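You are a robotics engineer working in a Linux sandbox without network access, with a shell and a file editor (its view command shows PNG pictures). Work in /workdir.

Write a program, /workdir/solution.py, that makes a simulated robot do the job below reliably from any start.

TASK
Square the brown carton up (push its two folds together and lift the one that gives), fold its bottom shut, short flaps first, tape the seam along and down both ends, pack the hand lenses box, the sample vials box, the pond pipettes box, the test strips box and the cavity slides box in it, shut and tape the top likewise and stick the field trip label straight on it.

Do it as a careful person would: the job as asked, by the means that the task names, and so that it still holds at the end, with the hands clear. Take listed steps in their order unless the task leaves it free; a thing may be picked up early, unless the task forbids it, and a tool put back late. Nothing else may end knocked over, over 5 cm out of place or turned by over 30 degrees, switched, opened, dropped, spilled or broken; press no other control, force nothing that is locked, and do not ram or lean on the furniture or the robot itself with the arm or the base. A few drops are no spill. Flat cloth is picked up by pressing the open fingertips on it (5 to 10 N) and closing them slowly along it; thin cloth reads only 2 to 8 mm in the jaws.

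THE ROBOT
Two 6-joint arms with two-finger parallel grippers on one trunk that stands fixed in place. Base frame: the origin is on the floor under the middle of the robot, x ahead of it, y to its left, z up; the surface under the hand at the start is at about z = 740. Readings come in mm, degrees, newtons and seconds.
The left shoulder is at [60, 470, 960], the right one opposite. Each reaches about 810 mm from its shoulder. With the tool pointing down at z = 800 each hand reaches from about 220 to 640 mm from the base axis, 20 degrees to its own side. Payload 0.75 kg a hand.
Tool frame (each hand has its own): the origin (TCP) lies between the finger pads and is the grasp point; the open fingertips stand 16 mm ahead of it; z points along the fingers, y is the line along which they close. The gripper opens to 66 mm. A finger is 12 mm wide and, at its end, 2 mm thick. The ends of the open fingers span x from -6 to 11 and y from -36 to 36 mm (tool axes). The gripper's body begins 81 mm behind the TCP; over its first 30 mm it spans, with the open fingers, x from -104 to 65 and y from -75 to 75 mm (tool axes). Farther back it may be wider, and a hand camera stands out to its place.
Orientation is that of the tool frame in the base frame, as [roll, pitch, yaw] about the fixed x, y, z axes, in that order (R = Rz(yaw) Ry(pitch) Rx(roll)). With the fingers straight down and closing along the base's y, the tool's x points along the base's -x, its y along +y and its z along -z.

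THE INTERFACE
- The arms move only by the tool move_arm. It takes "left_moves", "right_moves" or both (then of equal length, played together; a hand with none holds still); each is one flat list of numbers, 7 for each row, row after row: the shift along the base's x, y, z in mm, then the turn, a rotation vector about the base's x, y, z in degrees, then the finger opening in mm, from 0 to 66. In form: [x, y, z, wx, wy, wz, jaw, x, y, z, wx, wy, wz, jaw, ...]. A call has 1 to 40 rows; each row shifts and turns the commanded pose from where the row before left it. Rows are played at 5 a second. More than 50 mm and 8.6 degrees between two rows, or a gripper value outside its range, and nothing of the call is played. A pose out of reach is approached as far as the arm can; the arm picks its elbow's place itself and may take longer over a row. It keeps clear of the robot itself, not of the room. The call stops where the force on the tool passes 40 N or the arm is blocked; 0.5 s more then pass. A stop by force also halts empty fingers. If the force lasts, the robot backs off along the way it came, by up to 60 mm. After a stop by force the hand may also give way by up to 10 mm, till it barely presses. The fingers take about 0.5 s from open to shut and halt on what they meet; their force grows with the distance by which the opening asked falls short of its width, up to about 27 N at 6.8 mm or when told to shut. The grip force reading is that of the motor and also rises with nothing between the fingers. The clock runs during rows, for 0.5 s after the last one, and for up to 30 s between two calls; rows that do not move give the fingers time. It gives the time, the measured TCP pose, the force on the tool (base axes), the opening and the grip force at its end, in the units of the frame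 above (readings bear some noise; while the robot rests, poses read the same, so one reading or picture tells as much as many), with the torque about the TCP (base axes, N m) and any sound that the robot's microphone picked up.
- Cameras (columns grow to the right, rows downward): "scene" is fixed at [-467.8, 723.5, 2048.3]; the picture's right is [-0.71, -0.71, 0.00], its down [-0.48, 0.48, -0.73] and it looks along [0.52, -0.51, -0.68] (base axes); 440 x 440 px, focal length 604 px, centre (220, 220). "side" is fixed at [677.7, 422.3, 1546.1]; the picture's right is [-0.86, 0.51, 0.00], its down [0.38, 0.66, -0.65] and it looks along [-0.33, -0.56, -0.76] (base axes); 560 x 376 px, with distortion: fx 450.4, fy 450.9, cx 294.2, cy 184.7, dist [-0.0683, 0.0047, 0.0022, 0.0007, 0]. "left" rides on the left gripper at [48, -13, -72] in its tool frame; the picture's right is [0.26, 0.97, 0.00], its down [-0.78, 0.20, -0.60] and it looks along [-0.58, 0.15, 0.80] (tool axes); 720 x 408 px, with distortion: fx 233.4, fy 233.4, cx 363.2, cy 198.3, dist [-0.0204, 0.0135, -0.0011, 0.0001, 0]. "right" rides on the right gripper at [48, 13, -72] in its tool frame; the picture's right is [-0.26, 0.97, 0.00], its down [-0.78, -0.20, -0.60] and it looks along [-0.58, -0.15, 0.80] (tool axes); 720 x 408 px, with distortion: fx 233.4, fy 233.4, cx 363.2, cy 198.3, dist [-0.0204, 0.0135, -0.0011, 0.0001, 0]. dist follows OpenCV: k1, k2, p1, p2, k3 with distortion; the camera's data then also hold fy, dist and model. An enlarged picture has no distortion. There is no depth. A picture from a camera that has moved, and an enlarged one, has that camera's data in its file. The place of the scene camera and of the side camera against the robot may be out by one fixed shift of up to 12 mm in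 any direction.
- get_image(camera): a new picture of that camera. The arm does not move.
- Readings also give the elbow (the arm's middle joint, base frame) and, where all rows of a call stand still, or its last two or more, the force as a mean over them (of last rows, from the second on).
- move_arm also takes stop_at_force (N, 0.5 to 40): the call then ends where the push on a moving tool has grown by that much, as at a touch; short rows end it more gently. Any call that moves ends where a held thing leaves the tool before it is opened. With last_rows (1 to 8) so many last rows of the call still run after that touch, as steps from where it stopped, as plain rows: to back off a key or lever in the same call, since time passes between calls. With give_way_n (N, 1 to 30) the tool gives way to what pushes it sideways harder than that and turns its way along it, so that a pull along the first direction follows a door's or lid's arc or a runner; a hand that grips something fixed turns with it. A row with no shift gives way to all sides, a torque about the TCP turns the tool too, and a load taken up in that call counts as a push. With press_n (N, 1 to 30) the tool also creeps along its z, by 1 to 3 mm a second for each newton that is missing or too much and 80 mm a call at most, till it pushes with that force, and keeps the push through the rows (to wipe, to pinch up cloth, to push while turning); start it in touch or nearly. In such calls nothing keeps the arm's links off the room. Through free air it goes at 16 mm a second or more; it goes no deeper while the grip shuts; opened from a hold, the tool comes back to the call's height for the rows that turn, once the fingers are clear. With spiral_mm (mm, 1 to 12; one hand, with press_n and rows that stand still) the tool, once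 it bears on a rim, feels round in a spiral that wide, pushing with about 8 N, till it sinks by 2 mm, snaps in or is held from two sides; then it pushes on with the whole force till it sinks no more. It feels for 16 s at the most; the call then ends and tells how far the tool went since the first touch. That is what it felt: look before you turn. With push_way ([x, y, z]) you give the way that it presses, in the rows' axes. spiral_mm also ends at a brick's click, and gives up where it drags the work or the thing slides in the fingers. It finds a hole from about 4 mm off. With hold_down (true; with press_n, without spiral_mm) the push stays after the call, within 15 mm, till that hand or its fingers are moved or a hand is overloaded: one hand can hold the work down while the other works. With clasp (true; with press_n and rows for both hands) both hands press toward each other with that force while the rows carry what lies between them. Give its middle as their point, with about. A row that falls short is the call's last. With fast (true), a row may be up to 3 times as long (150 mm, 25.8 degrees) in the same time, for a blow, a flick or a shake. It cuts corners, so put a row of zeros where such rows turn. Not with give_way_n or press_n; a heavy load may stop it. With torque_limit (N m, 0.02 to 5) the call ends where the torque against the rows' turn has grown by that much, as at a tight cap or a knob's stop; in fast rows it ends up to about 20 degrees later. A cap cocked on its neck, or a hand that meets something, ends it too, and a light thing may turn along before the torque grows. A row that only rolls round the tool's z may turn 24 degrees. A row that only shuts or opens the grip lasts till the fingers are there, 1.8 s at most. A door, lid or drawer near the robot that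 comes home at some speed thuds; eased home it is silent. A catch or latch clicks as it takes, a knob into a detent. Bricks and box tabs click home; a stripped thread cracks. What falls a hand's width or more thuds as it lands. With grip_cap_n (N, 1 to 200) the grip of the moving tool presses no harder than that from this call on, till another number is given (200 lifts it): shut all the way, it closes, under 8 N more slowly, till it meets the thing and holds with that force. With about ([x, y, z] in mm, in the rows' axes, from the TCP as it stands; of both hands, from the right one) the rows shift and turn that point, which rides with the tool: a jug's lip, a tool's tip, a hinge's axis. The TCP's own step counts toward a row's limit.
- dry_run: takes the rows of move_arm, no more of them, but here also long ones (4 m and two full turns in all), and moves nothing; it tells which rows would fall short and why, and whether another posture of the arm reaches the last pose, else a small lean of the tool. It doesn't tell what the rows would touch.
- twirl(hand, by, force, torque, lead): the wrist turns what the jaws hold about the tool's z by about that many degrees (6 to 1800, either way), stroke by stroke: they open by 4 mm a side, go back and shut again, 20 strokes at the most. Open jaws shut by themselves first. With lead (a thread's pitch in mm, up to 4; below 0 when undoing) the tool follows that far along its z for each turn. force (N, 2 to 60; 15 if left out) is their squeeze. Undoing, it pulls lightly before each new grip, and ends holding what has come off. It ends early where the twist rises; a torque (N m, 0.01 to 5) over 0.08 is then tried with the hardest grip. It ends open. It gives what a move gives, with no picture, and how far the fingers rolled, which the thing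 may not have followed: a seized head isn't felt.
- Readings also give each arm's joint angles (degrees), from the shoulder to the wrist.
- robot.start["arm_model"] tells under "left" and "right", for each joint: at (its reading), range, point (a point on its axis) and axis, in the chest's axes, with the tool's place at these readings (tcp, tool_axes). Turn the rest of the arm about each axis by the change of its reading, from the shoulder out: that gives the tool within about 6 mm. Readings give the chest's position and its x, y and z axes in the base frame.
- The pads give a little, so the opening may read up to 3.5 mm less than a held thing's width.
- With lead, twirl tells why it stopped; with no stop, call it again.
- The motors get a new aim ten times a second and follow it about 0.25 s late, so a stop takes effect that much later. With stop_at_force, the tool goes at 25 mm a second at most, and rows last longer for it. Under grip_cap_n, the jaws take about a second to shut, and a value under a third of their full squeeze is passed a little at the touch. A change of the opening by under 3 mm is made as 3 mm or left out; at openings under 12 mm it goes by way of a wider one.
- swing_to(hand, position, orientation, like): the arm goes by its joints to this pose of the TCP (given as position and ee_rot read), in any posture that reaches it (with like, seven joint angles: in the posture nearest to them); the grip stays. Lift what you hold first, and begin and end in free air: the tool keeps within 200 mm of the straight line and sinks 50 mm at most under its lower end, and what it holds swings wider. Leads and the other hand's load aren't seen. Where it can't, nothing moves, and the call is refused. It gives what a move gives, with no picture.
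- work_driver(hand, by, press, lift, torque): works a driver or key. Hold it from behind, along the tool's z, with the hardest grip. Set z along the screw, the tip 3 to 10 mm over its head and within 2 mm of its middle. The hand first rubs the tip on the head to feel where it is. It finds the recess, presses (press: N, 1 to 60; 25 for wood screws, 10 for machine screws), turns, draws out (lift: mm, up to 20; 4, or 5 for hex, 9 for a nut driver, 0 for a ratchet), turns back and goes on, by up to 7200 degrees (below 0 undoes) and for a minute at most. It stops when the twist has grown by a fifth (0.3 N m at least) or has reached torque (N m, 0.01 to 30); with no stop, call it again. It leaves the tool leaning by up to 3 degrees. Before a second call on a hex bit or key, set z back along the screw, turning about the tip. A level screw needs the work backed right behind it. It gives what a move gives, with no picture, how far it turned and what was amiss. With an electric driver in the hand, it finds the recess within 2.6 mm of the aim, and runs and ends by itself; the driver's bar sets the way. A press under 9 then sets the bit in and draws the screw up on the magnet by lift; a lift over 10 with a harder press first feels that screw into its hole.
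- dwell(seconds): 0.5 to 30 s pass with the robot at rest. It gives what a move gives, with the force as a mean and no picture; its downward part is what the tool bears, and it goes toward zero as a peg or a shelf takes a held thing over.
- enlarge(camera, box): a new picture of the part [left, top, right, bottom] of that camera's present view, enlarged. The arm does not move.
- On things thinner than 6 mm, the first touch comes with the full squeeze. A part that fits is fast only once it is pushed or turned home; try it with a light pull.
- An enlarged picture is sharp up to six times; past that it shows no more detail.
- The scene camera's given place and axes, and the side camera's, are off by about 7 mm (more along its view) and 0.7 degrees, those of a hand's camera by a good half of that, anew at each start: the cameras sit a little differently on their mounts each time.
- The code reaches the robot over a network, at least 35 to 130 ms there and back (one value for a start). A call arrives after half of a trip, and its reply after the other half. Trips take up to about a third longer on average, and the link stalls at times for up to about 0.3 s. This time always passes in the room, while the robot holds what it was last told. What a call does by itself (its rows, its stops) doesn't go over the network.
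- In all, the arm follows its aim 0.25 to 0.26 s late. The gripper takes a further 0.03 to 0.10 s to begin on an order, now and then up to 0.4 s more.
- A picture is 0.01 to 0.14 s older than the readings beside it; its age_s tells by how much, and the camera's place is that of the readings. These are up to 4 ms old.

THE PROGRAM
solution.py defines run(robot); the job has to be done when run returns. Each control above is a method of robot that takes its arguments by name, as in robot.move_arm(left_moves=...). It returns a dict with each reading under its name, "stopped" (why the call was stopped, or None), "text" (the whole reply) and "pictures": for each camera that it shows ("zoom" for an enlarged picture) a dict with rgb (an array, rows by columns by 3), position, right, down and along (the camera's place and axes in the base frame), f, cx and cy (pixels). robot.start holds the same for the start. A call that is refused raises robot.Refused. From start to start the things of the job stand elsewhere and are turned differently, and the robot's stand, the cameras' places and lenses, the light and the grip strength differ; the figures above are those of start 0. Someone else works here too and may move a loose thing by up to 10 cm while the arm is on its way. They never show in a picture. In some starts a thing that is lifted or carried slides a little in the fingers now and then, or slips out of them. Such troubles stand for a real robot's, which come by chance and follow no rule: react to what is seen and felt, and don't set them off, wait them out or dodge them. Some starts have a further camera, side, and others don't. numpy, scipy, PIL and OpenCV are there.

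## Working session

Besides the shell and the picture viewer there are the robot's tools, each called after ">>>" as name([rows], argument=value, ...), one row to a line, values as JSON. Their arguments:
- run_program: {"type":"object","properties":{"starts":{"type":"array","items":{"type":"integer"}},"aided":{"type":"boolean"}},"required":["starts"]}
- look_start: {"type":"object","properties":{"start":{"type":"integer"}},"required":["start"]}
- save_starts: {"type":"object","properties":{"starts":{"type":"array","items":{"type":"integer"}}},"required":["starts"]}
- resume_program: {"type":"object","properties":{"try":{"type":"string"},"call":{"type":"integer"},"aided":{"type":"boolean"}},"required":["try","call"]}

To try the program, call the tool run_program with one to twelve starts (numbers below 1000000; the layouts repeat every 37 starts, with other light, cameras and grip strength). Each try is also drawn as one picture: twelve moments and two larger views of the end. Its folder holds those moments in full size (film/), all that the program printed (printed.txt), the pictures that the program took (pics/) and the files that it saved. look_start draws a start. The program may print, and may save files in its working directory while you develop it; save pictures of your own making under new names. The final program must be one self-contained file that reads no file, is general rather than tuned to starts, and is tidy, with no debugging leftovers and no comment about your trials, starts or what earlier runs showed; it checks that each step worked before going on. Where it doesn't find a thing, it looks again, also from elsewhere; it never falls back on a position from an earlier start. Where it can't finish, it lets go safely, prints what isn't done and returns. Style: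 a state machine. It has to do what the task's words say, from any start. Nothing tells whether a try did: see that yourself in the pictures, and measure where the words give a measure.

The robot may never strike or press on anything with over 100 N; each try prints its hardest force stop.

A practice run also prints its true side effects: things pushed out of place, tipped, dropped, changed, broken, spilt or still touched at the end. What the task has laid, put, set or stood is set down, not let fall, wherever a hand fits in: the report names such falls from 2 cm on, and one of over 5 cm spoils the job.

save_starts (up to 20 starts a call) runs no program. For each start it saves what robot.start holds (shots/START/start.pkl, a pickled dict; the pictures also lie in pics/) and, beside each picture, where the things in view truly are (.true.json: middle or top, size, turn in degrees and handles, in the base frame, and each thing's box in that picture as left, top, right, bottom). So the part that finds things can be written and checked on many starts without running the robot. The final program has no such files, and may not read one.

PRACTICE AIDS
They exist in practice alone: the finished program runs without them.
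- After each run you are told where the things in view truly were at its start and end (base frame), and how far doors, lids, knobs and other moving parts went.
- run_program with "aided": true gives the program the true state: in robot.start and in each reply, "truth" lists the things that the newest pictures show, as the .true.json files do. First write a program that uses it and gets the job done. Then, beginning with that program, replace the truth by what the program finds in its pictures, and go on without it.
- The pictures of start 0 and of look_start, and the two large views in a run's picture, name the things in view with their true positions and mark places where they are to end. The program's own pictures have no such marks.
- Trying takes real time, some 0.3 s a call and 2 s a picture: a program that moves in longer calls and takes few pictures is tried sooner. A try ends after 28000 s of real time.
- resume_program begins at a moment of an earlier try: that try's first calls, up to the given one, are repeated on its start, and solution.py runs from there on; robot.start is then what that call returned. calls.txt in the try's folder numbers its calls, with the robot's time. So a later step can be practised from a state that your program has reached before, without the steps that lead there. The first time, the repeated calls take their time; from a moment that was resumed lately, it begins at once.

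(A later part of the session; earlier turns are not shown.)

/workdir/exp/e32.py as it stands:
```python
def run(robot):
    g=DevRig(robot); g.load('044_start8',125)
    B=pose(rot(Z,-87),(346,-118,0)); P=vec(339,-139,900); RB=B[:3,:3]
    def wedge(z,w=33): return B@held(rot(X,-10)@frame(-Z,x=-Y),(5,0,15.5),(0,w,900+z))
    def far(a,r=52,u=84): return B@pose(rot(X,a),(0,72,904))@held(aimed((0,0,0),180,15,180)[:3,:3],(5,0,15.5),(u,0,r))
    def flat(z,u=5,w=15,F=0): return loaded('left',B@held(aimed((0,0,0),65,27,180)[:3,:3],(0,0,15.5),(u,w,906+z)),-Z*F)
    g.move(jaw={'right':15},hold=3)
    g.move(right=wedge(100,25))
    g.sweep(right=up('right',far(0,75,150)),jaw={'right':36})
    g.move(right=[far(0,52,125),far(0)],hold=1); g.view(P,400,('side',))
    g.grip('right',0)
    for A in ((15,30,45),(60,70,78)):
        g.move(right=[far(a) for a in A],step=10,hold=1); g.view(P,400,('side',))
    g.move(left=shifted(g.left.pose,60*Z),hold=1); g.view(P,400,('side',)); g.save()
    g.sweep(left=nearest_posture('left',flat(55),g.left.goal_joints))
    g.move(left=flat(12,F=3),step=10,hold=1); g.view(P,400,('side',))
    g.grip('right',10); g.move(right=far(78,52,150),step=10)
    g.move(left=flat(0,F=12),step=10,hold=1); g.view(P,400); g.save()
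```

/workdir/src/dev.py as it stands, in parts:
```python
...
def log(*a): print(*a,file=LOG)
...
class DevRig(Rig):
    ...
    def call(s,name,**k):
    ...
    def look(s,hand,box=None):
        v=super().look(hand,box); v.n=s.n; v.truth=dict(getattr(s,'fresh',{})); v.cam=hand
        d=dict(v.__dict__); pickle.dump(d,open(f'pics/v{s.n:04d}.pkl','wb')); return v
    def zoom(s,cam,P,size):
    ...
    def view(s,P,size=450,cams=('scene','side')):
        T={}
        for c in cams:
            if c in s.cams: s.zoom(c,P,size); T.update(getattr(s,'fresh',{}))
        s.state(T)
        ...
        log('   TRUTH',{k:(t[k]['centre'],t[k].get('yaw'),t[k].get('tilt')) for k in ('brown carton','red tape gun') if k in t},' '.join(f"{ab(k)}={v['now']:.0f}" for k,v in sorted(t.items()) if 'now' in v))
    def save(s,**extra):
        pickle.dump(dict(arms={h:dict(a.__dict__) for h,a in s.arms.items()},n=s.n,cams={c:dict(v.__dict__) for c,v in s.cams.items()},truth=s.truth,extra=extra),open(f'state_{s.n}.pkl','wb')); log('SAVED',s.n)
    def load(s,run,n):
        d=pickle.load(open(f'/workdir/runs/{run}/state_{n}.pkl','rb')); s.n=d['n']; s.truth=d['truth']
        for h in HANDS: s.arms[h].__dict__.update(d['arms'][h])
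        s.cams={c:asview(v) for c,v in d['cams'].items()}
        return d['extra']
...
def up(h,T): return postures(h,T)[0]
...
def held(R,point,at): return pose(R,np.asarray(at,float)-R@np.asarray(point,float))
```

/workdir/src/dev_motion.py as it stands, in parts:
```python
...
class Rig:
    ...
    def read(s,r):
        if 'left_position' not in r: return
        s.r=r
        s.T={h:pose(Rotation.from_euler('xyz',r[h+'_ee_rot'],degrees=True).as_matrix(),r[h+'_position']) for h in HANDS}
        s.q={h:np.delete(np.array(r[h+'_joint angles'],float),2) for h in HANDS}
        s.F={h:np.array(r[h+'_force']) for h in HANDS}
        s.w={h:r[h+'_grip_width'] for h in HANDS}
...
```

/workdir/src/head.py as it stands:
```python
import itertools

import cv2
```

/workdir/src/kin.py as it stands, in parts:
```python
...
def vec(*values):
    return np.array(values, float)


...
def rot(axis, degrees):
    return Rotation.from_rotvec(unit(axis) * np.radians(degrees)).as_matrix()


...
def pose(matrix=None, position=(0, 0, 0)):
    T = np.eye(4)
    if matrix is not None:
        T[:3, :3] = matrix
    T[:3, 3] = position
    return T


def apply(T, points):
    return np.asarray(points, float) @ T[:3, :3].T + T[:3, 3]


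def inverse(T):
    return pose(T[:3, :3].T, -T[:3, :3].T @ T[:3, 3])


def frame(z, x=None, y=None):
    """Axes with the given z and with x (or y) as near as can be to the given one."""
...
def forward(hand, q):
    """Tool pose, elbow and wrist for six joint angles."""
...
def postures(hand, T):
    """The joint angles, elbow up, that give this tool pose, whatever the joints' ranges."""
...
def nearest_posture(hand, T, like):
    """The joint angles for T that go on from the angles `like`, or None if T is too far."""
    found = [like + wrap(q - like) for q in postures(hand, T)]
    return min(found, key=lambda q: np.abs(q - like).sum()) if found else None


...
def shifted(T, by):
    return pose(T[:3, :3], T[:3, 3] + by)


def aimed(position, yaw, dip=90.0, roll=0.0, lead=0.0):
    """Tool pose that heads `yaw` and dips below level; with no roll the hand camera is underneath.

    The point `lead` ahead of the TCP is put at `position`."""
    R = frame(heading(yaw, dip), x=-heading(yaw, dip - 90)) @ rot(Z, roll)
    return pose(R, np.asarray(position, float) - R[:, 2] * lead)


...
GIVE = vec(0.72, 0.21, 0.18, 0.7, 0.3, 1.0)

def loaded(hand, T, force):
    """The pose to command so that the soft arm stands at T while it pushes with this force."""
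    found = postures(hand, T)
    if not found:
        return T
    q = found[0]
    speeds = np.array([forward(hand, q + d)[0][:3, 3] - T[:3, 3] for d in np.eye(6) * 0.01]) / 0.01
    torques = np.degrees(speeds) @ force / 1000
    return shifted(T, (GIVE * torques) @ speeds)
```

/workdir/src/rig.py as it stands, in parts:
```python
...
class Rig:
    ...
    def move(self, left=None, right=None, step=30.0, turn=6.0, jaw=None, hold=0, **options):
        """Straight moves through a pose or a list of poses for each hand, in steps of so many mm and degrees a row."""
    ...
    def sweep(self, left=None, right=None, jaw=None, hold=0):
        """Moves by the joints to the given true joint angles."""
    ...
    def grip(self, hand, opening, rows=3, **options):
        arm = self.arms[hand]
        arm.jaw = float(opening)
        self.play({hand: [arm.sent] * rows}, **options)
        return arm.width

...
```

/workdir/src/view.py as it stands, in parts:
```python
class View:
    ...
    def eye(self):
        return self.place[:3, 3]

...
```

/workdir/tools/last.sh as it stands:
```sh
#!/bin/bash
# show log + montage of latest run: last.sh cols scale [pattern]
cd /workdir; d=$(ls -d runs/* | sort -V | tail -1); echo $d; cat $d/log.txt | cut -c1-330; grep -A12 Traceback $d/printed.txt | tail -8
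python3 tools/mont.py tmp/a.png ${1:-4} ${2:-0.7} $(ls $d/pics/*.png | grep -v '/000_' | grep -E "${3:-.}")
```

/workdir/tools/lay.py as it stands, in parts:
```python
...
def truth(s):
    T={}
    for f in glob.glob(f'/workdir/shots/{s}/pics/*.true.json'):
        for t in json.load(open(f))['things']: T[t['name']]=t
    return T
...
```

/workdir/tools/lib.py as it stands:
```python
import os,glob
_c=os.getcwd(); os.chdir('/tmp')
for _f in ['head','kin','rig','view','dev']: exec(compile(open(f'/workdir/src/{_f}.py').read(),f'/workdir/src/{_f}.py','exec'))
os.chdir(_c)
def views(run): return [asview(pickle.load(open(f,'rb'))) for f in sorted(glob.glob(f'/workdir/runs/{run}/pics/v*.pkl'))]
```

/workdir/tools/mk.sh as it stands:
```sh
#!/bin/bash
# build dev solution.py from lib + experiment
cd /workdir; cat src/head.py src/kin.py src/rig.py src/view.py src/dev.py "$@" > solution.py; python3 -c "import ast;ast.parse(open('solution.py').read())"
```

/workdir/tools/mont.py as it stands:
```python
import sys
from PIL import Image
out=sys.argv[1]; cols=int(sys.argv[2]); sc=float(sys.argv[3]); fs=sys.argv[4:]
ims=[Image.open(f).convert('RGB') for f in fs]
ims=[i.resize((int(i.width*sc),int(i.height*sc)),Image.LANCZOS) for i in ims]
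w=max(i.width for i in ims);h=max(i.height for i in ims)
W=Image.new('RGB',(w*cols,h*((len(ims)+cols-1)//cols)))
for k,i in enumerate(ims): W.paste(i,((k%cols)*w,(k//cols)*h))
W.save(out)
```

View /workdir/tmp/a.png

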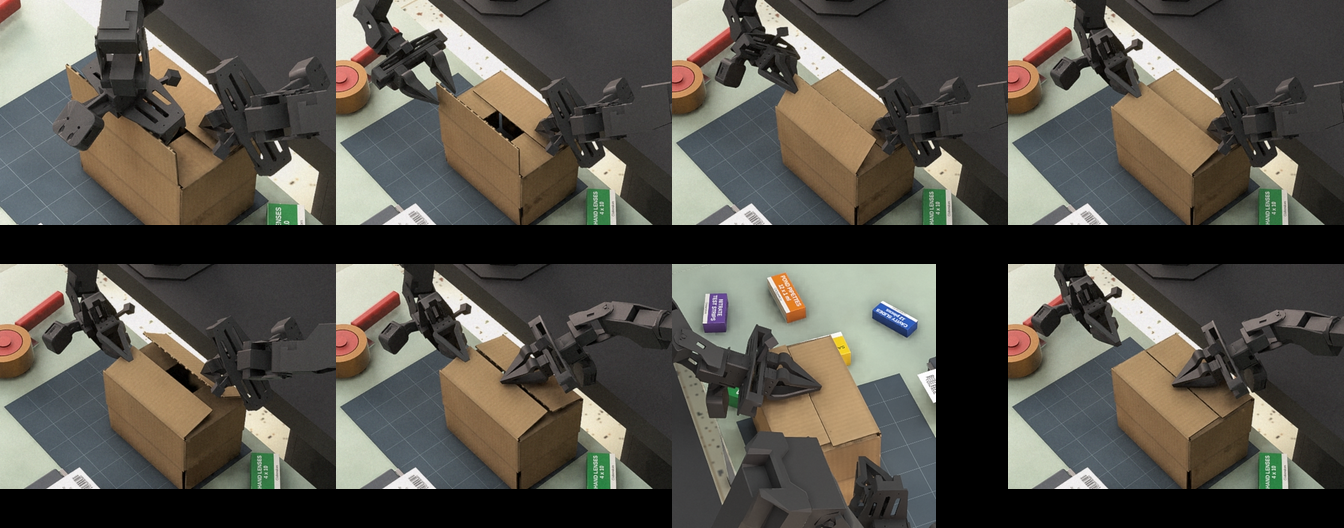

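```bash
cd /workdir
cat exp/e10.py | head -30; cat runs/013_start8/log.txt | cut -c1-220 | tail -22; cat runs/012_start8/log.txt | cut -c1-220 | tail -12; python3 - <<'E'
import json
t=json.load(open('/workdir/shots/8/pics/000_scene.true.json'))
t=t['things'] if isinstance(t,dict) else t
for x in t:
    if 'gun' in x['name'] or 'tape' in x['name']: print(x)
E
python3 tools/mont.py tmp/a.png 4 0.6 $(ls runs/013_start8/pics/*.png | grep -v /000_ | tail -8)
```

```text
def run(robot):
    g=DevRig(robot); g.load('011_start8',31)
    C=vec(390,-133,740)
    P=lambda u,v,w: C+vec(v,-u,w)
    L=lambda u,w,dip=62: aimed(P(u,-25,w),-90,dip,90,lead=16)
    R=lambda u,w,dip=62: aimed(P(u,-25,w),90,dip,-90,lead=16)
    log(up('left',L(-122,120)),up('right',R(262,120)),L(0,0)[:3,0],R(0,0)[:3,0])
    g.sweep(left=up('left',L(-122,120)),right=up('right',R(262,120)),jaw={'left':0,'right':0})
    g.move(left=L(-115,25),right=R(256,25),step=25)
    g.move(left=L(-115,4),right=R(256,13),step=5,hold=1)
    g.look('left'); g.look('right'); g.look('left',[300,100,480,260]); g.look('right',[240,100,420,260])
    g.save()
    for w in (13,11,15):
        g.move(left=L(-110,4),right=R(252,w),step=4,hold=1)
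        for d in (4,10,16):
            g.move(left=L(-105+d,4),right=R(246-d,w),step=4,hold=1)
            g.view(P(70,0,40),520,('side',))
32 t48 r p[ 328.1 -558.1  838.5] e[-0.8 -1.4 -0.5] F[ 1. -1.  3.] w45.1 
33 t50 r p[ 325.7 -557.9  767.6] e[-3.2 -1.2 -1.4] F[ 0. -1.  3.] w45.1 
34 t51 r p[ 325.7 -557.8  766.8] e[-3.2 -1.1 -2.2] F[ 2. -0.  5.] w21.6 
35 t56 r p[ 484.7 -529.4  982.5] e[-1.4 -0.4 -4.9] F[-11.   1.  -7.] w21.6 
   TRUTH {'brown carton': ([390.0, -133.0, 743.0], -90.0, 0), 'red tape gun': ([558.0, -499.0, 876.0], 9.0, 55)} Bb=0 Bt=0 Bw=178 Rb=-0 Rt=-0 Rw=2
38 t60 r p[ 486.5 -529.6 1081.2] e[ 0.4 -0.6 -6.2] F[-12.   1. -11.] w21.6 
   TRUTH {'brown carton': ([390.0, -133.0, 743.0], -90.0, 0), 'red tape gun': ([521.0, -506.0, 952.0], 9.0, 77)} Bt=0 Bw=178 Rb=-0 Rt=-0 Rw=2
41 t65 r p[ 382.5 -300.3 1095.9] e[ 2.5 -0.3 -4.1] F[10.  4.  0.] w21.6 
   TRUTH {'brown carton': ([390.0, -133.0, 743.0], -90.0, 0), 'red tape gun': ([363.0, -260.0, 967.0], 92.0, 76)} Bb=0 Bt=0 Bw=178 Fb=0 Ft=0 Lb=0 Lw=2 Rb=-0 Rt=-0 Rw=2
SAVED 44
45 t69 r p[ 380.9 -300.1 1094.7] e[ 0.9 -0.1 -5.3] F[11.  4. -0.] w21.6 
   TRUTH {'brown carton': ([390.0, -133.0, 743.0], -90.0, 0), 'red tape gun': ([417.0, -242.0, 977.0], 55.0, 78)} Bb=0 Bt=0 Bw=178 Fb=0 Ft=0 Lw=2 Rt=-0
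[-0.   0.3 -0.9] {'name': 'red tape gun', 'centre': [417.0, -242.0, 977.0], 'size': [307.0, 125.0, 58.0], 'yaw': 55.0, 'tilt': 78, 'foot_top_z': [809.0, 1144.0], 'handles': [[397.0, -287.0, 1058.0]]}
47 t71 r p[ 381.3 -301.7 1094.1] e[ 1.3 -1.7 -5.9] F[10.  1. -0.] w21.6 
   TRUTH {'brown carton': ([390.0, -133.0, 743.0], -90.0, 0), 'red tape gun': ([418.0, -208.0, 1001.0], 70.0, 81)} Bb=0 Bt=0 Bw=178 Fb=0 Ft=0 Lw=2 Rt=-0
[-0.   0.6 -0.8] {'name': 'red tape gun', 'centre': [418.0, -208.0, 1001.0], 'size': [307.0, 125.0, 58.0], 'yaw': 70.0, 'tilt': 81, 'foot_top_z': [840.0, 1163.0], 'handles': [[397.0, -278.0, 1063.0]]}
49 t73 r p[ 381.1 -301.3 1092.3] e[ 1.1 -1.3 -7.7] F[-1.  1. -2.] w21.6 
   TRUTH {'brown carton': ([390.0, -133.0, 743.0], -90.0, 0), 'red tape gun': ([417.0, -183.0, 1035.0], 75.0, 85)} Bb=0 Bt=0 Bw=178 Fb=0 Ft=0 Lw=2 Rt=-0
[-0.   0.9 -0.5] {'name': 'red tape gun', 'centre': [417.0, -183.0, 1035.0], 'size': [307.0, 125.0, 58.0], 'yaw': 75.0, 'tilt': 85, 'foot_top_z': [898.0, 1172.0], 'handles': [[397.0, -269.0, 1070.0]]}
33 t49 r p[ 399.9 -545.7  764.3] e[-2.8 -2.  -1.7] F[-0. -1.  3.] w40.0 
34 t51 r p[ 400.2 -545.8  764. ] e[-2.6 -2.1 -2. ] F[ 2. -1.  6.] w21.6 
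   TRUTH {'brown carton': ([390.0, -133.0, 743.0], -90.0, 0), 'red tape gun': ([439.0, -520.0, 769.0], 11.0, 0)} Bb=0 Bt=0 Bw=178 Rb=-0 Rt=-0 Rw=2
37 t53 r p[ 399.2 -544.9  801.9] e[-3.5 -1.2 -4.1] F[  2.  -1. -11.] w21.6 
   TRUTH {'brown carton': ([390.0, -133.0, 743.0], -90.0, 0), 'red tape gun': ([440.0, -519.0, 797.0], 10.0, 11)} Bb=0 Bt=0 Bw=178 Ft=0 Rb=-0 Rw=2
40 t56 r p[ 399.7 -485.9  961.5] e[-3.1 -2.2 -4.5] F[  3.   0. -10.] w21.6 
   TRUTH {'brown carton': ([390.0, -133.0, 743.0], -90.0, 0), 'red tape gun': ([438.0, -461.0, 932.0], 10.0, 38)} Bb=0 Bt=0 Bw=178 Rb=-0 Rt=-0 Rw=2
SAVED 42
[array([ 26.9,   9.9, 133.6, 141. ,  60.1,  -8. ]), array([ 26.9,   9.9, 133.6, -39. , -60.1, 172. ])] [ -2.3  -0.2 108.6   0.   71.6 -12.3]
43 t62 r p[ 417.  -167.3  994.2] e[-0.4 -1.1 -9.9] F[-0. -1.  0.] w21.6 
   TRUTH {'brown carton': ([390.0, -133.0, 743.0], -90.0, 0), 'red tape gun': ([461.0, -162.0, 961.0], 27.0, 120)} Bt=0 Bw=178 Fb=0 Ft=0 Lb=0 Lt=0 Lw=2
SAVED 46
```

View /workdir/tmp/a.png

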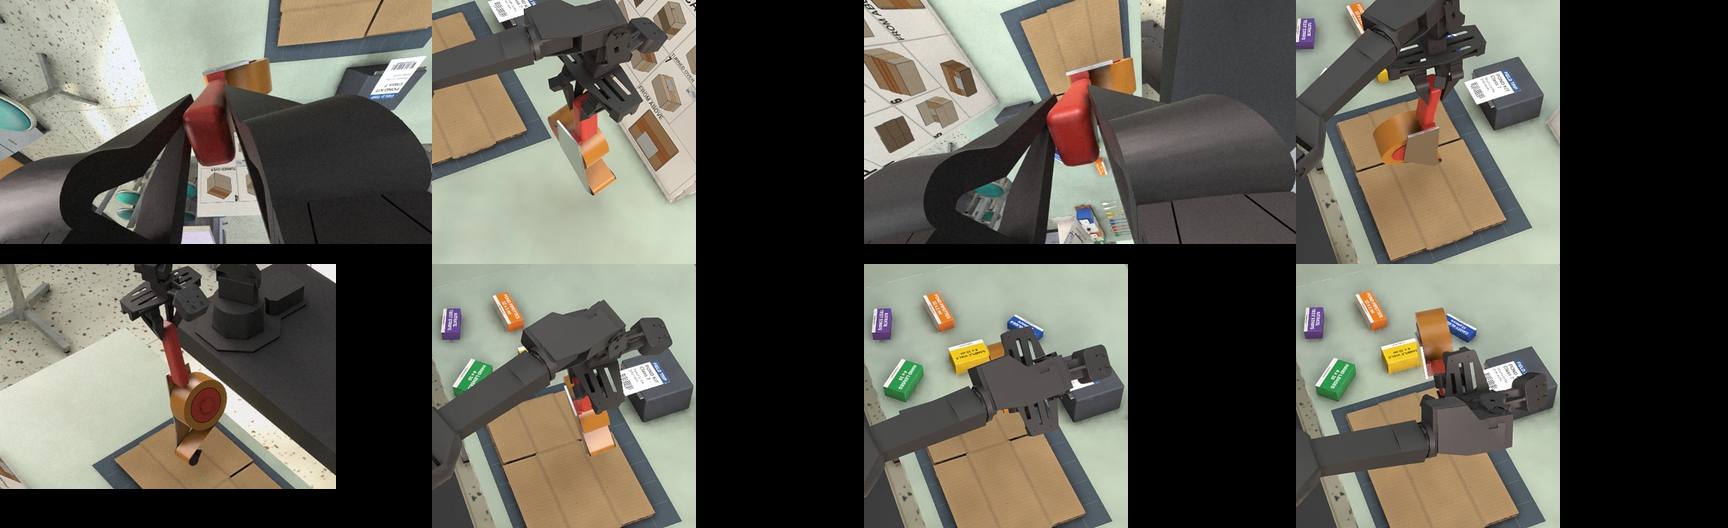

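```bash
cd /workdir; cat > exp/gun.py <<'E'
GRIP=vec(-105,-18,0); ROLLER=vec(142,-51,1)
def in_hand(swing):
    """gun pose in the tool frame; swing 0 = along the tool, 90 = as picked up"""
    R=rot(Y,-swing)@frame(-X,x=Z); return pose(R,-R@GRIP)
def true_swing(g):
    t=g.truth['red tape gun']; c=apply(inverse(g.right.pose),t['centre']); log('   gun centre in tool',c,'swing %.1f'%np.degrees(np.arctan2(-c[0],c[2]))); return np.degrees(np.arctan2(-c[0],c[2]))
def gun_at(B,u,z,a,w=0):
    gx=vec(-np.cos(np.radians(a)),0,-np.sin(np.radians(a)))
    return B@held(frame(Y,x=gx),ROLLER,(u,w,z))
def pick_gun(g,G):
    T=G@inverse(in_hand(90))
    g.sweep(right=up('right',shifted(T,150*Z)),jaw={'right':45}); g.move(right=[shifted(T,40*Z),shifted(T,2*Z)],step=20,hold=1); g.grip('right',0)
    def arc(a): return pose(T[:3,:3],apply(G@pose(rot(Y,a),(154,0,-29)),GRIP-(154,0,-29)))
    g.move(right=[arc(a) for a in (10,20,30,40,50,60)]+[shifted(arc(60),110*Z)],step=20)
E
cat > exp/e33.py <<'E'
def run(robot):
    g=DevRig(robot); g.load('046_start8',137); g.quiet=True
    B=pose(rot(Z,-88),(346,-118,0)); P=vec(339,-139,900)
    def far(a,r=52,u=84): return B@pose(rot(X,a),(0,72,904))@held(aimed((0,0,0),180,15,180)[:3,:3],(5,0,15.5),(u,0,r))
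    def flat(z,u=20,w=12,F=0): return loaded('left',B@held(aimed((0,0,0),75,27,180)[:3,:3],(0,0,15.5),(u,w,906+z)),-Z*F)
    g.sweep(left=nearest_posture('left',flat(55),g.left.goal_joints))
    g.move(left=flat(12,F=3),step=10)
    g.grip('right',10); g.move(right=far(78,52,150),step=10)
    g.move(left=flat(0,F=12),right=shifted(far(78,52,170),120*Z),step=20)
    pick_gun(g,pose(rot(Z,10),(439,-519,769)))
    T=g.right.goal; g.move(right=pose(rot(T[:3,1],-13*np.sign(T[1,1]))@T[:3,:3],T[:3,3]),hold=2)
    g.view(vec(450,-400,950),700,('scene',)); s=true_swing(g)
    H=inverse(in_hand(s)); B=pose(rot(Z,-90),(346,-120,0)); g.quiet=False
    g.sweep(right=up('right',gun_at(B,100,1000,60)@H))
    g.move(right=[gun_at(B,-140,980,60)@H,gun_at(B,-140,866,65)@H],hold=2); g.view(vec(346,-20,920),330); true_swing(g); g.look('right'); g.look('left')
    g.save(s=s)
E
tools/mk.sh exp/gun.py exp/e33.py; cat > /tmp/t.py <<'E'
exec(open('/workdir/tools/lib.py').read()); exec(open('/workdir/exp/gun.py').read())
B=pose(rot(Z,-90),(346,-120,0)); H=inverse(in_hand(0))
print((pose(rot(Z,10),(439,-519,769))@inverse(in_hand(90))).round(2))
for u,z,a in ((100,1000,60),(-140,980,60),(-140,866,65),(-100,918,45),(120,918,45),(120,860,45),(120,790,40),(-140,796,70)): print(u,z,a,postures('right',gun_at(B,u,z,a)@H))
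E
python3 /tmp/t.py
```

```text
[[  -1.    -0.2    0.   338.7]
 [  -0.2    1.     0.  -555. ]
 [  -0.     0.    -1.   769. ]
 [   0.     0.     0.     1. ]]
100 1000 60 [array([ 11. ,  -6.7,  69.2,  31.2, 108.4,  23.4]), array([  11. ,   -6.7,   69.2, -148.8, -108.4, -156.6])]
-140 980 60 [array([46. , 19.7, 37.8, 20.6, 99.3, 53.6]), array([  46. ,   19.7,   37.8, -159.4,  -99.3, -126.4])]
-140 866 65 [array([49.3, 16.4, 63.3, 16.2, 81.2, 49.5]), array([  49.3,   16.4,   63.3, -163.8,  -81.2, -130.5])]
-100 918 45 [array([28.9, -6.4, 97.8, 41.6, 68.9, 20.3]), array([  28.9,   -6.4,   97.8, -138.4,  -68.9, -159.7])]
120 918 45 [array([-12.4, -12.7, 104.4,  44.2,  97.6, -10. ]), array([ -12.4,  -12.7,  104.4, -135.8,  -97.6,  170. ])]
120 860 45 [array([-12.4, -11.4, 114.2,  43.7,  89.5, -17.8]), array([ -12.4,  -11.4,  114.2, -136.3,  -89.5,  162.2])]
120 790 40 [array([-17.7,  -2.7, 124.9,  47.5,  81.6, -35.5]), array([ -17.7,   -2.7,  124.9, -132.5,  -81.6,  144.5])]
-140 796 70 [array([52.3, 21.6, 66.5, 12.4, 76.2, 51. ]), array([  52.3,   21.6,   66.5, -167.6,  -76.2, -129. ])]
```

>>> resume_program(try="046_start8", call=137, aided=true)

```text
start 8: the program crashed; ended at 221 s after 17 calls; force stops 0; side effects: pond box back bottom is still touched; pond gun is still touched; pond box front bottom is still touched; picture: runs/047_start8/film.png
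truly, at the start (base frame, mm): brown carton middle [390.0, -133.0, 743.0], turned -90.0 degrees; hand lenses box middle [283.0, 62.0, 756.0], turned -134.0 degrees; brown carton inside top [350.0, -133.0, 815.0], turned -90.0 degrees; sample vials box middle [438.0, 75.0, 757.0], turned 179.0 degrees; pond pipettes box middle [421.0, 240.0, 754.0], turned -88.0 degrees; test strips box middle [286.0, 250.0, 753.0], turned -109.0 degrees; cavity slides box middle [590.0, 115.0, 751.0], turned 120.0 degrees; field trip label middle [598.0, -108.0, 815.0], turned -90.0 degrees; brown carton back wall middle [390.0, -273.0, 752.0], turned to 178.0 degrees (shut 90.0, open 0.0); brown carton back top flap middle [471.0, -273.0, 752.0], turned to 0.0 degrees (shut 90.0, open 0.0); brown carton front top flap middle [471.0, -133.0, 743.0], turned to 0.0 degrees (shut 90.0, open 0.0); brown carton left wall middle [390.0, -98.0, 750.0], turned to 2.0 degrees (shut 90.0, open 0.0); brown carton back bottom flap middle [309.0, -273.0, 752.0], turned to 0.0 degrees (shut 90.0, open 0.0); brown carton left top flap middle [467.0, -98.0, 750.0], turned to 0.0 degrees (shut 90.0, open 0.0); brown carton front bottom flap middle [309.0, -133.0, 743.0], turned to 0.0 degrees (shut 90.0, open 0.0); brown carton left bottom flap middle [313.0, -98.0, 750.0], turned to 0.0 degrees (shut 90.0, open 0.0)
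truly, at the end (base frame, mm): brown carton middle [272.0, -121.0, 858.0], turned -89.0 degrees; hand lenses box middle [283.0, 62.0, 756.0], turned -134.0 degrees; brown carton inside top [344.0, -119.0, 898.0], turned -89.0 degrees; sample vials box middle [438.0, 75.0, 757.0], turned 179.0 degrees; pond pipettes box middle [421.0, 240.0, 754.0], turned -88.0 degrees; test strips box middle [286.0, 250.0, 753.0], turned -109.0 degrees; cavity slides box middle [590.0, 115.0, 751.0], turned 120.0 degrees; field trip label middle [598.0, -108.0, 815.0], turned -90.0 degrees; brown carton back bottom flap middle [380.0, -125.0, 903.0], turned to 90.3 degrees (shut 90.0, open 0.0); brown carton front bottom flap middle [307.0, -120.0, 904.0], turned to 88.7 degrees (shut 90.0, open 0.0); brown carton right bottom flap middle [347.0, -194.0, 900.0], turned to 90.0 degrees (shut 90.0, open 0.0); brown carton left bottom flap middle [341.0, -51.0, 900.0], turned to 90.0 degrees (shut 90.0, open 0.0); brown carton back wall middle [415.0, -124.0, 858.0], turned to 92.8 degrees (shut 90.0, open 0.0); brown carton right wall middle [346.0, -229.0, 858.0], turned to 87.2 degrees (shut 90.0, open 0.0); brown carton left wall middle [342.0, -16.0, 858.0], turned to 87.2 degrees (shut 90.0, open 0.0); brown carton back top flap middle [415.0, -124.0, 777.0], turned to 0.7 degrees (shut 90.0, open 0.0)
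truly, parts that move: brown carton back wall turns from 90 (shut) to 0 (open) degrees: 178 at the start, 92.6 to 178 on the way, 92.8 at the end; brown carton back top flap turns from 90 (shut) to 0 (open) degrees: 0 at the start, 0 to 4.7 on the way, 0.7 at the end; brown carton front top flap turns from 90 (shut) to 0 (open) degrees: 0 at the start, -0.9 to 0 on the way, -0.9 at the end; brown carton left wall turns from 90 (shut) to 0 (open) degrees: 2 at the start, 2 to 87.4 on the way, 87.2 at the end; brown carton back bottom flap turns from 90 (shut) to 0 (open) degrees: 0 at the start, -4.7 to 90.3 on the way, 90.3 at the end; brown carton left top flap turns from 90 (shut) to 0 (open) degrees: 0 at the start, 0 to 0 on the way, 0 at the end; brown carton front bottom flap turns from 90 (shut) to 0 (open) degrees: 0 at the start, 0 to 90.5 on the way, 88.7 at the end; brown carton left bottom flap turns from 90 (shut) to 0 (open) degrees: 0 at the start, 0 to 96.5 on the way, 90 at the end
Traceback (most recent call last):
  File "solution.py", line 548, in run
    g.save(s=s)
    ~~~~~~^^^^^
TypeError: DevRig.save() got multiple values for argument 's'
```

```bash
cd /workdir; tools/last.sh 3 0.8
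```

```text
runs/047_start8
   TRUTH {'brown carton': ([271.0, -121.0, 858.0], -89.0, 90), 'red tape gun': ([533.0, -501.0, 964.0], 12.0, 72)} Bb=90 Bw=93 Fb=89 Lb=90 Lw=87 Rb=90 Rw=87
   gun centre in tool [-21.3  18.3 122.6] swing 9.9
149 t217 r p[ 347.1 -317.6 1224.3] e[ 2.1 -2.7 -6.1] F[ 2.  1. -8.] w21.6 
150 t220 r p[ 347.6  -55.5 1092.7] e[  2.6  -1.  -11.1] F[13. 12.  0.] w21.6 
   TRUTH {'brown carton': ([272.0, -121.0, 858.0], -89.0, 90)} Bb=90 Bt=1 Bw=93 Fb=89 Lb=90 Lw=87 Rb=90 Rw=87
   gun centre in tool [  18.4 -155.4 -102.7] swing -169.9
  File "<frozen runpy>", line 203, in _run_module_as_main
  File "<frozen runpy>", line 88, in _run_code
  File "solution.py", line 548, in run
    g.save(s=s)
    ~~~~~~^^^^^
TypeError: DevRig.save() got multiple values for argument 's'
```

View /workdir/tmp/a.png

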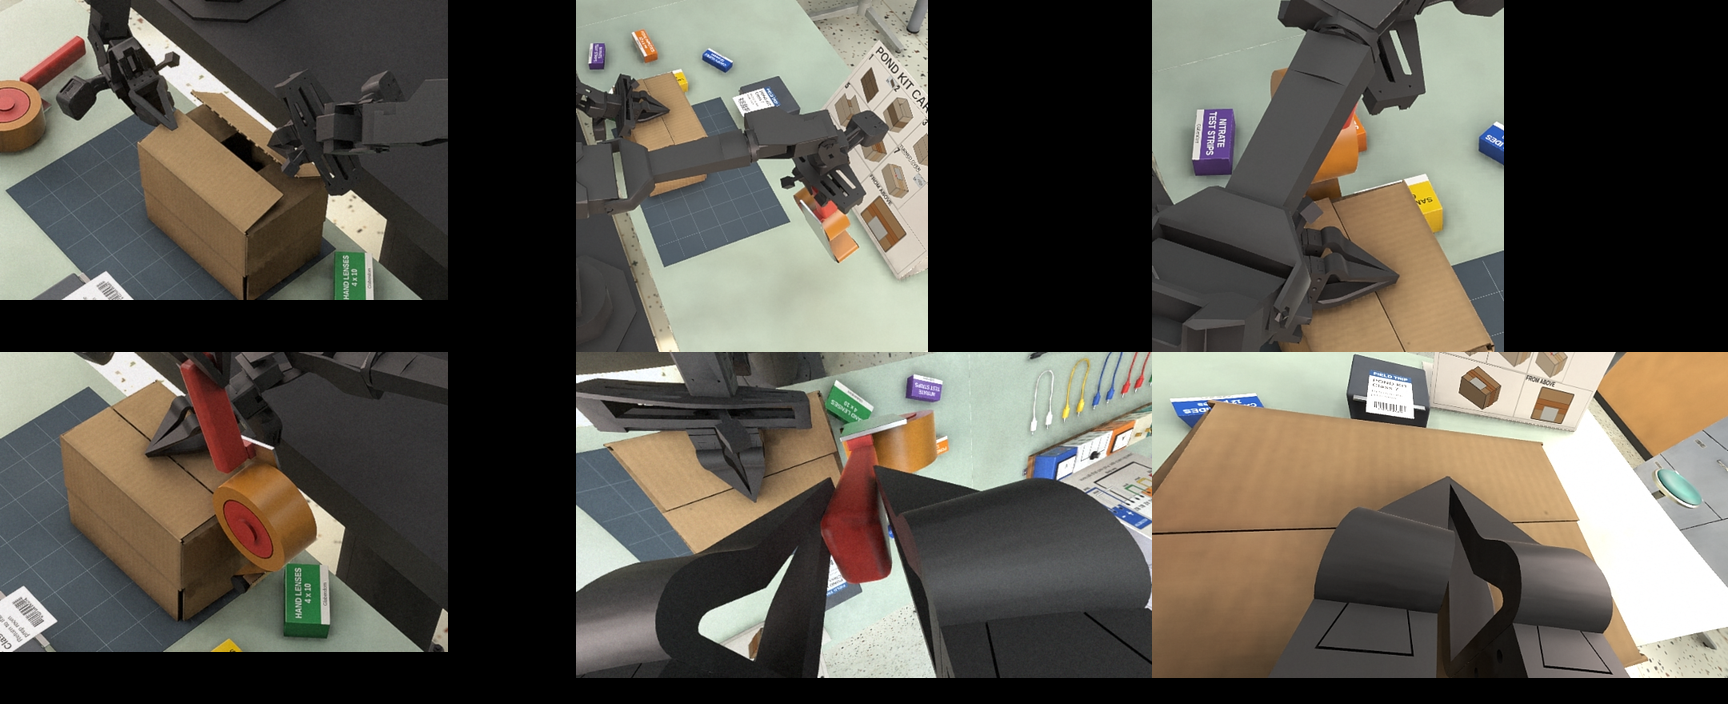

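```bash
cd /workdir; python3 - <<'E'
s=open('src/kin.py').read()
i=s.index('def loaded(')
s=s[:i]+'''def loaded(hand, T, *pushes):
    """The pose to command so that the soft arm stands at T while it exerts these forces, each at its point."""
    found = postures(hand, T)
    if not found:
        return T
    q = found[0]
    nudged = [forward(hand, q + d)[0] @ inverse(T) for d in np.eye(6) * 0.01]
    torques = sum(np.array([np.dot(apply(N, point) - point, force) for N in nudged]) for force, point in pushes)
    return forward(hand, q + GIVE * np.degrees(torques) / 10)[0]
'''
open('src/kin.py','w').write(s)
s=open('src/dev.py').read().replace("def save(s,**extra)","def save(s,/,**extra)")
open('src/dev.py','w').write(s)
E
cat > exp/gun.py <<'E'
GRIP=vec(-98,-18,0); ROLLER=vec(142,-51,1); PIVOT=vec(5,0,12)
def in_hand(swing):
    """gun pose in the tool frame; swing 0 = along the tool, 90 = as picked up"""
    R=frame(-Z,x=-X); return pose(rot(Y,90-swing),PIVOT)@pose(None,-PIVOT)@pose(R,-R@GRIP)
def true_gun(g):
    for c in ('scene','side'):
        g.call('enlarge',camera=c,box=[0,0,440,376])
        if 'red tape gun' in g.fresh: break
    else: log('gun unseen'); return
    t=g.fresh['red tape gun']; I=inverse(g.right.pose); c=apply(I,t['centre']); h=apply(I,t['handles'][0]); d=c-h
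    s=np.degrees(np.arctan2(-d[0],d[2])); log('   gun centre in tool',c,'d',d,'swing %.1f'%s,'model',in_hand(s)[:3,3],'roller',apply(g.right.pose@pose(in_hand(s)[:3,:3],c),ROLLER)); return pose(in_hand(s)[:3,:3],c)
def gun_at(B,u,z,a,w=0):
    gx=vec(-np.cos(np.radians(a)),0,-np.sin(np.radians(a)))
    return B@held(frame(Y,x=gx),ROLLER,(u,w,z))
def carry(G,H,F=(0,0,0)):
    return loaded('right',G@inverse(H),(4.5*Z,apply(G,(15,-5,0))),(np.array(F,float),apply(G,ROLLER)))
def pick_gun(g,G):
    T=G@inverse(in_hand(90))
    g.sweep(right=up('right',shifted(T,150*Z)),jaw={'right':45}); g.move(right=[shifted(T,40*Z),shifted(T,2*Z)],step=20,hold=1); g.grip('right',0)
    def arc(a): return pose(T[:3,:3],apply(G@pose(rot(Y,a),(154,0,-29)),GRIP-(154,0,-29)))
    g.move(right=[arc(a) for a in (10,20,30,40,50,60)]+[shifted(arc(60),110*Z)],step=20)
E
cat > exp/e33.py <<'E'
def run(robot):
    g=DevRig(robot); g.load('046_start8',137); g.quiet=True
    B=pose(rot(Z,-88),(346,-118,0)); P=vec(339,-139,900)
    def far(a,r=52,u=84): return B@pose(rot(X,a),(0,72,904))@held(aimed((0,0,0),180,15,180)[:3,:3],(5,0,15.5),(u,0,r))
    def flat(z,u=20,w=12,F=0):
        T=B@held(aimed((0,0,0),75,27,180)[:3,:3],(0,0,15.5),(u,w,906+z)); return loaded('left',T,(-Z*F,T[:3,3]))
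    g.sweep(left=nearest_posture('left',flat(55),g.left.goal_joints))
    g.move(left=flat(12,F=3),step=10)
    g.grip('right',10); g.move(right=far(78,52,150),step=10)
    g.move(left=flat(0,F=12),right=shifted(far(78,52,170),120*Z),step=20)
    pick_gun(g,pose(rot(Z,10),(439,-519,769))); true_gun(g)
    T=g.right.goal; g.move(right=pose(rot(Y,-20)@T[:3,:3],T[:3,3]+(-60,0,0)),hold=2)
    H=true_gun(g); B=pose(rot(Z,-89),(344,-122,0)); g.quiet=False
    g.sweep(right=up('right',carry(gun_at(B,100,1000,60),H)),hold=1); H=true_gun(g)
    g.move(right=[carry(gun_at(B,-150,980,60),H),carry(gun_at(B,-140,866,65),H)],hold=2); g.view(vec(346,-20,900),260,('side',)); true_gun(g)
    g.save(H=H)
    for F in (2,5):
        g.move(right=carry(gun_at(B,-120.5,866,65),H,-Y*F),step=5,hold=1); g.view(vec(346,-20,900),260,('side',)); true_gun(g)
    g.move(right=carry(gun_at(B,-120.5,900,55),H,-Y*4),step=5,hold=1); g.view(vec(346,-20,900),260,('side',)); true_gun(g)
    g.save(H=H)
E
tools/mk.sh exp/gun.py exp/e33.py
```

```text
(no output)
```

>>> resume_program(try="046_start8", call=137, aided=true)

```text
start 8: the program ran to its end; ended at 227 s after 26 calls; force stops 0; side effects: pond box back bottom is still touched; pond gun is still touched; pond box front bottom is still touched; picture: runs/048_start8/film.png
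truly, at the start (base frame, mm): brown carton middle [390.0, -133.0, 743.0], turned -90.0 degrees; hand lenses box middle [283.0, 62.0, 756.0], turned -134.0 degrees; brown carton inside top [350.0, -133.0, 815.0], turned -90.0 degrees; sample vials box middle [438.0, 75.0, 757.0], turned 179.0 degrees; pond pipettes box middle [421.0, 240.0, 754.0], turned -88.0 degrees; test strips box middle [286.0, 250.0, 753.0], turned -109.0 degrees; cavity slides box middle [590.0, 115.0, 751.0], turned 120.0 degrees; field trip label middle [598.0, -108.0, 815.0], turned -90.0 degrees; brown carton back wall middle [390.0, -273.0, 752.0], turned to 178.0 degrees (shut 90.0, open 0.0); brown carton back top flap middle [471.0, -273.0, 752.0], turned to 0.0 degrees (shut 90.0, open 0.0); brown carton front top flap middle [471.0, -133.0, 743.0], turned to 0.0 degrees (shut 90.0, open 0.0); brown carton left wall middle [390.0, -98.0, 750.0], turned to 2.0 degrees (shut 90.0, open 0.0); brown carton back bottom flap middle [309.0, -273.0, 752.0], turned to 0.0 degrees (shut 90.0, open 0.0); brown carton left top flap middle [467.0, -98.0, 750.0], turned to 0.0 degrees (shut 90.0, open 0.0); brown carton front bottom flap middle [309.0, -133.0, 743.0], turned to 0.0 degrees (shut 90.0, open 0.0); brown carton left bottom flap middle [313.0, -98.0, 750.0], turned to 0.0 degrees (shut 90.0, open 0.0)
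truly, at the end (base frame, mm): brown carton middle [271.0, -120.0, 858.0], turned -89.0 degrees; hand lenses box middle [283.0, 62.0, 756.0], turned -134.0 degrees; brown carton inside top [342.0, -119.0, 898.0], turned -89.0 degrees; sample vials box middle [438.0, 75.0, 757.0], turned 179.0 degrees; pond pipettes box middle [421.0, 240.0, 754.0], turned -88.0 degrees; test strips box middle [286.0, 250.0, 753.0], turned -109.0 degrees; cavity slides box middle [590.0, 115.0, 751.0], turned 120.0 degrees; field trip label middle [598.0, -108.0, 815.0], turned -90.0 degrees; brown carton back bottom flap middle [379.0, -125.0, 903.0], turned to 90.3 degrees (shut 90.0, open 0.0); brown carton front bottom flap middle [306.0, -120.0, 905.0], turned to 88.2 degrees (shut 90.0, open 0.0); brown carton right bottom flap middle [346.0, -193.0, 900.0], turned to 90.0 degrees (shut 90.0, open 0.0); brown carton left bottom flap middle [339.0, -51.0, 900.0], turned to 90.0 degrees (shut 90.0, open 0.0); brown carton back wall middle [414.0, -124.0, 858.0], turned to 92.8 degrees (shut 90.0, open 0.0); brown carton right wall middle [345.0, -229.0, 858.0], turned to 87.2 degrees (shut 90.0, open 0.0); brown carton left wall middle [340.0, -15.0, 858.0], turned to 87.2 degrees (shut 90.0, open 0.0); red tape gun middle [345.0, -43.0, 1040.0], turned 91.0 degrees
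truly, parts that move: brown carton back wall turns from 90 (shut) to 0 (open) degrees: 178 at the start, 92.6 to 178 on the way, 92.8 at the end; brown carton back top flap turns from 90 (shut) to 0 (open) degrees: 0 at the start, -0.5 to 0 on the way, -0.5 at the end; brown carton front top flap turns from 90 (shut) to 0 (open) degrees: 0 at the start, 0 to 0 on the way, 0 at the end; brown carton left wall turns from 90 (shut) to 0 (open) degrees: 2 at the start, 2 to 87.4 on the way, 87.2 at the end; brown carton back bottom flap turns from 90 (shut) to 0 (open) degrees: 0 at the start, 0 to 90.3 on the way, 90.3 at the end; brown carton left top flap turns from 90 (shut) to 0 (open) degrees: 0 at the start, 0 to 0 on the way, 0 at the end; brown carton front bottom flap turns from 90 (shut) to 0 (open) degrees: 0 at the start, 0 to 88.2 on the way, 88.2 at the end; brown carton left bottom flap turns from 90 (shut) to 0 (open) degrees: 0 at the start, 0 to 90 on the way, 90 at the end
```

```bash
cd /workdir; cat > tools/last.sh <<'E'
#!/bin/bash
# show log + montage of the pictures named in shown.txt (or matching pattern) of the latest run: last.sh cols scale [pattern]
cd /workdir; d=$(ls -d runs/* | sort -V | tail -1); echo $d; cat $d/log.txt | cut -c1-330; grep -A12 Traceback $d/printed.txt | tail -5
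python3 tools/mont.py tmp/a.png ${1:-4} ${2:-0.7} $(ls $d/show/*.png | grep -E "${3:-.}")
E
python3 - <<'E'
s=open('/workdir/src/dev.py').read()
s=s.replace("pickle.dump(d,open(f'pics/v{s.n:04d}.pkl','wb')); return v","pickle.dump(d,open(f'pics/v{s.n:04d}.pkl','wb')); os.makedirs('show',exist_ok=True); cv2.imwrite(f'show/{s.n:04d}_{hand}.png',v.rgb[...,::-1]); return v")
open('/workdir/src/dev.py','w').write(s)
E
d=$(ls -d runs/* | sort -V | tail -1); cat $d/log.txt; python3 - <<'E'
exec(open('/workdir/tools/lib.py').read())
d=sorted(glob.glob('/workdir/runs/*'))[-1].split('/')[-1]
V=views(d); cv2.imwrite('/workdir/tmp/a.png',np.hstack([cv2.resize(v.rgb[...,::-1],(440,int(440*v.height/v.width)))[:290] for v in V]))
E
```

```text
   gun centre in tool [-46.   17.5 106.4] d [-33.6  16.   87.6] swing 21.0 model [-43.1  18.  103.9] roller [ 593.1 -543.6  834.8]
   gun centre in tool [  7.5  18.4 118.7] d [14.2 17.1 92.6] swing -8.7 model [  8.8  18.  115.6] roller [ 498.8 -563.7  823.2]
150 t217 r p[ 334.9 -327.2 1240.1] e[ 0.6 -4.2 -5.6] F[ 1.  1. -8.] w21.6 
   gun centre in tool [  5.6  17.4 118.8] d [13.1 16.9 92.6] swing -8.0 model [  7.5  18.  115.7] roller [ 348.7 -224.   998.8]
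152 t221 r p[ 331.5  -62.9 1113.8] e[ 1.1 -1.4 -9.7] F[ 8. 10.  1.] w21.6 
   TRUTH {'brown carton': ([270.0, -120.0, 858.0], -89.0, 90), 'red tape gun': ([341.0, 3.0, 1013.0], 92.0, 90)} Bb=90 Bw=93 Fb=88 Lb=90 Lw=87 Rb=90 Rw=87
   gun centre in tool [  5.9  16.8 119.4] d [13.  16.8 93. ] swing -8.0 model [  7.4  18.  115.7] roller [342.5  16.9 862.8]
SAVED 154
155 t223 r p[ 330.4  -78.9 1113.2] e[-3.6  5.3 -8.5] F[10. 14.  1.] w21.6 
   TRUTH {'brown carton': ([270.0, -120.0, 858.0], -89.0, 90), 'red tape gun': ([339.0, -11.0, 1013.0], 92.0, 90)} Bb=90 Bw=93 Fb=88 Lb=90 Lw=87 Rb=90 Rw=87
   gun centre in tool [  6.2  17.6 119.9] d [13.5 17.  92.7] swing -8.3 model [  8.   18.  115.7] roller [338.    4.7 862.9]
158 t224 r p[ 331.6  -82.5 1111.9] e[-7.1  6.7 -7.6] F[ 6. 13. -1.] w21.8 
   TRUTH {'brown carton': ([271.0, -120.0, 858.0], -89.0, 90), 'red tape gun': ([340.0, -13.0, 1013.0], 92.0, 91)} Bb=90 Bw=93 Fb=88 Lb=90 Lw=87 Rb=90 Rw=87
   gun centre in tool [  6.8  20.8 119.1] d [13.8 20.2 92.4] swing -8.5 model [  8.3  18.  115.6] roller [338.6   1.2 862.8]
161 t227 r p[ 336.1 -127.1 1127.1] e[-0.8  2.  -9.6] F[ 9. 10.  0.] w21.6 
   TRUTH {'brown carton': ([271.0, -120.0, 858.0], -89.0, 90), 'red tape gun': ([345.0, -43.0, 1040.0], 91.0, 90)} Bb=90 Bw=93 Fb=88 Lb=90 Lw=87 Rb=90 Rw=87
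   gun centre in tool [  7.1  19.4 119.6] d [14.4 19.2 92.4] swing -8.9 model [  9.   18.  115.6] roller [344.   -4.1 894.2]
SAVED 163
```

View /workdir/tmp/a.png

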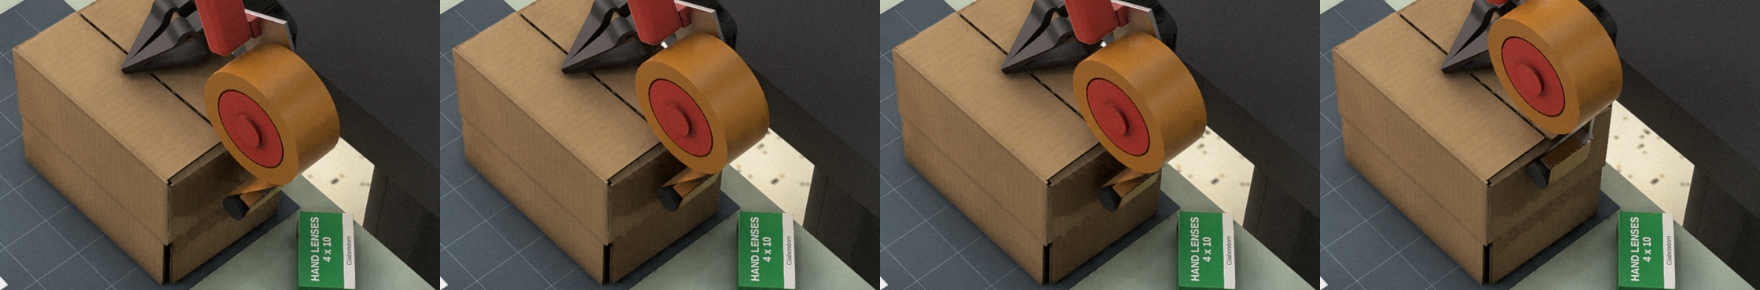

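```bash
cd /workdir; python3 - <<'E'
exec(open('/workdir/tools/lib.py').read())
V=views('048_start8')
ims=[cv2.resize(v.rgb[100:330,150:400,::-1],None,fx=2.6,fy=2.6,interpolation=cv2.INTER_CUBIC) for v in (V[2],V[3])]
print(V[2].rgb.shape)
cv2.imwrite('/workdir/tmp/a.png',np.hstack(ims))
E
ls runs/00[1-9]*/pics | head -0; ls tmp | head -50
```

```text
(375, 560, 3)
a.png
f.py
t.py
```

View /workdir/tmp/a.png

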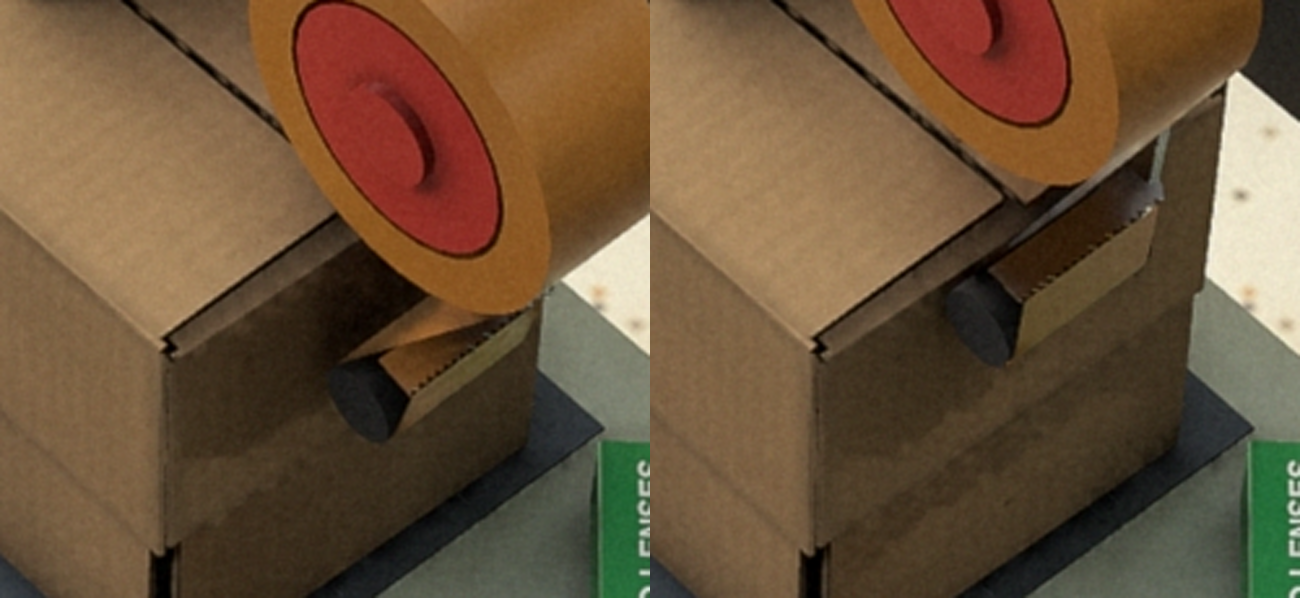

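```bash
cd /workdir; cat > exp/e34.py <<'E'
def run(robot):
    g=DevRig(robot); H=g.load('048_start8',154)['H']; B=pose(rot(Z,-89),(343,-122,0))
    def go(u,z,a,F=(0,0,0),see=True,**k):
        g.move(right=carry(gun_at(B,u,z,a),H,F),**{'step':8,'hold':1,**k})
        if see: g.view(vec(346,-30,900),230,('side',)); true_gun(g)
    go(-135,868,77,see=False)
    go(-120.5,868,77,-Y*7,hold=5)
    go(-120.5,900,77,-Y*7)
    go(-116,915,70,-Y*4-Z*4,False)
    go(-100,918,60,-Z*8)
    go(-60,918,50,-Z*8)
    g.save(H=H)
E
tools/mk.sh exp/gun.py exp/e34.py; cat > /tmp/t.py <<'E'
exec(open('/workdir/tools/lib.py').read()); exec(open('/workdir/exp/gun.py').read())
B=pose(rot(Z,-89),(343,-122,0)); H=in_hand(-8)
for u,z,a in ((-135,868,77),(-120.5,900,77),(-116,915,70)): print(u,z,a,postures('right',gun_at(B,u,z,a)@inverse(H))[:1])
E
python3 /tmp/t.py
```

```text
-135 868 77 [array([ 59.3,  33.2,  28.8,  -0.1, 102.8,  59.2])]
-120.5 900 77 []
-116 915 70 [array([54. , 17.2, 48.1,  5.3, 93.8, 55.8])]
```

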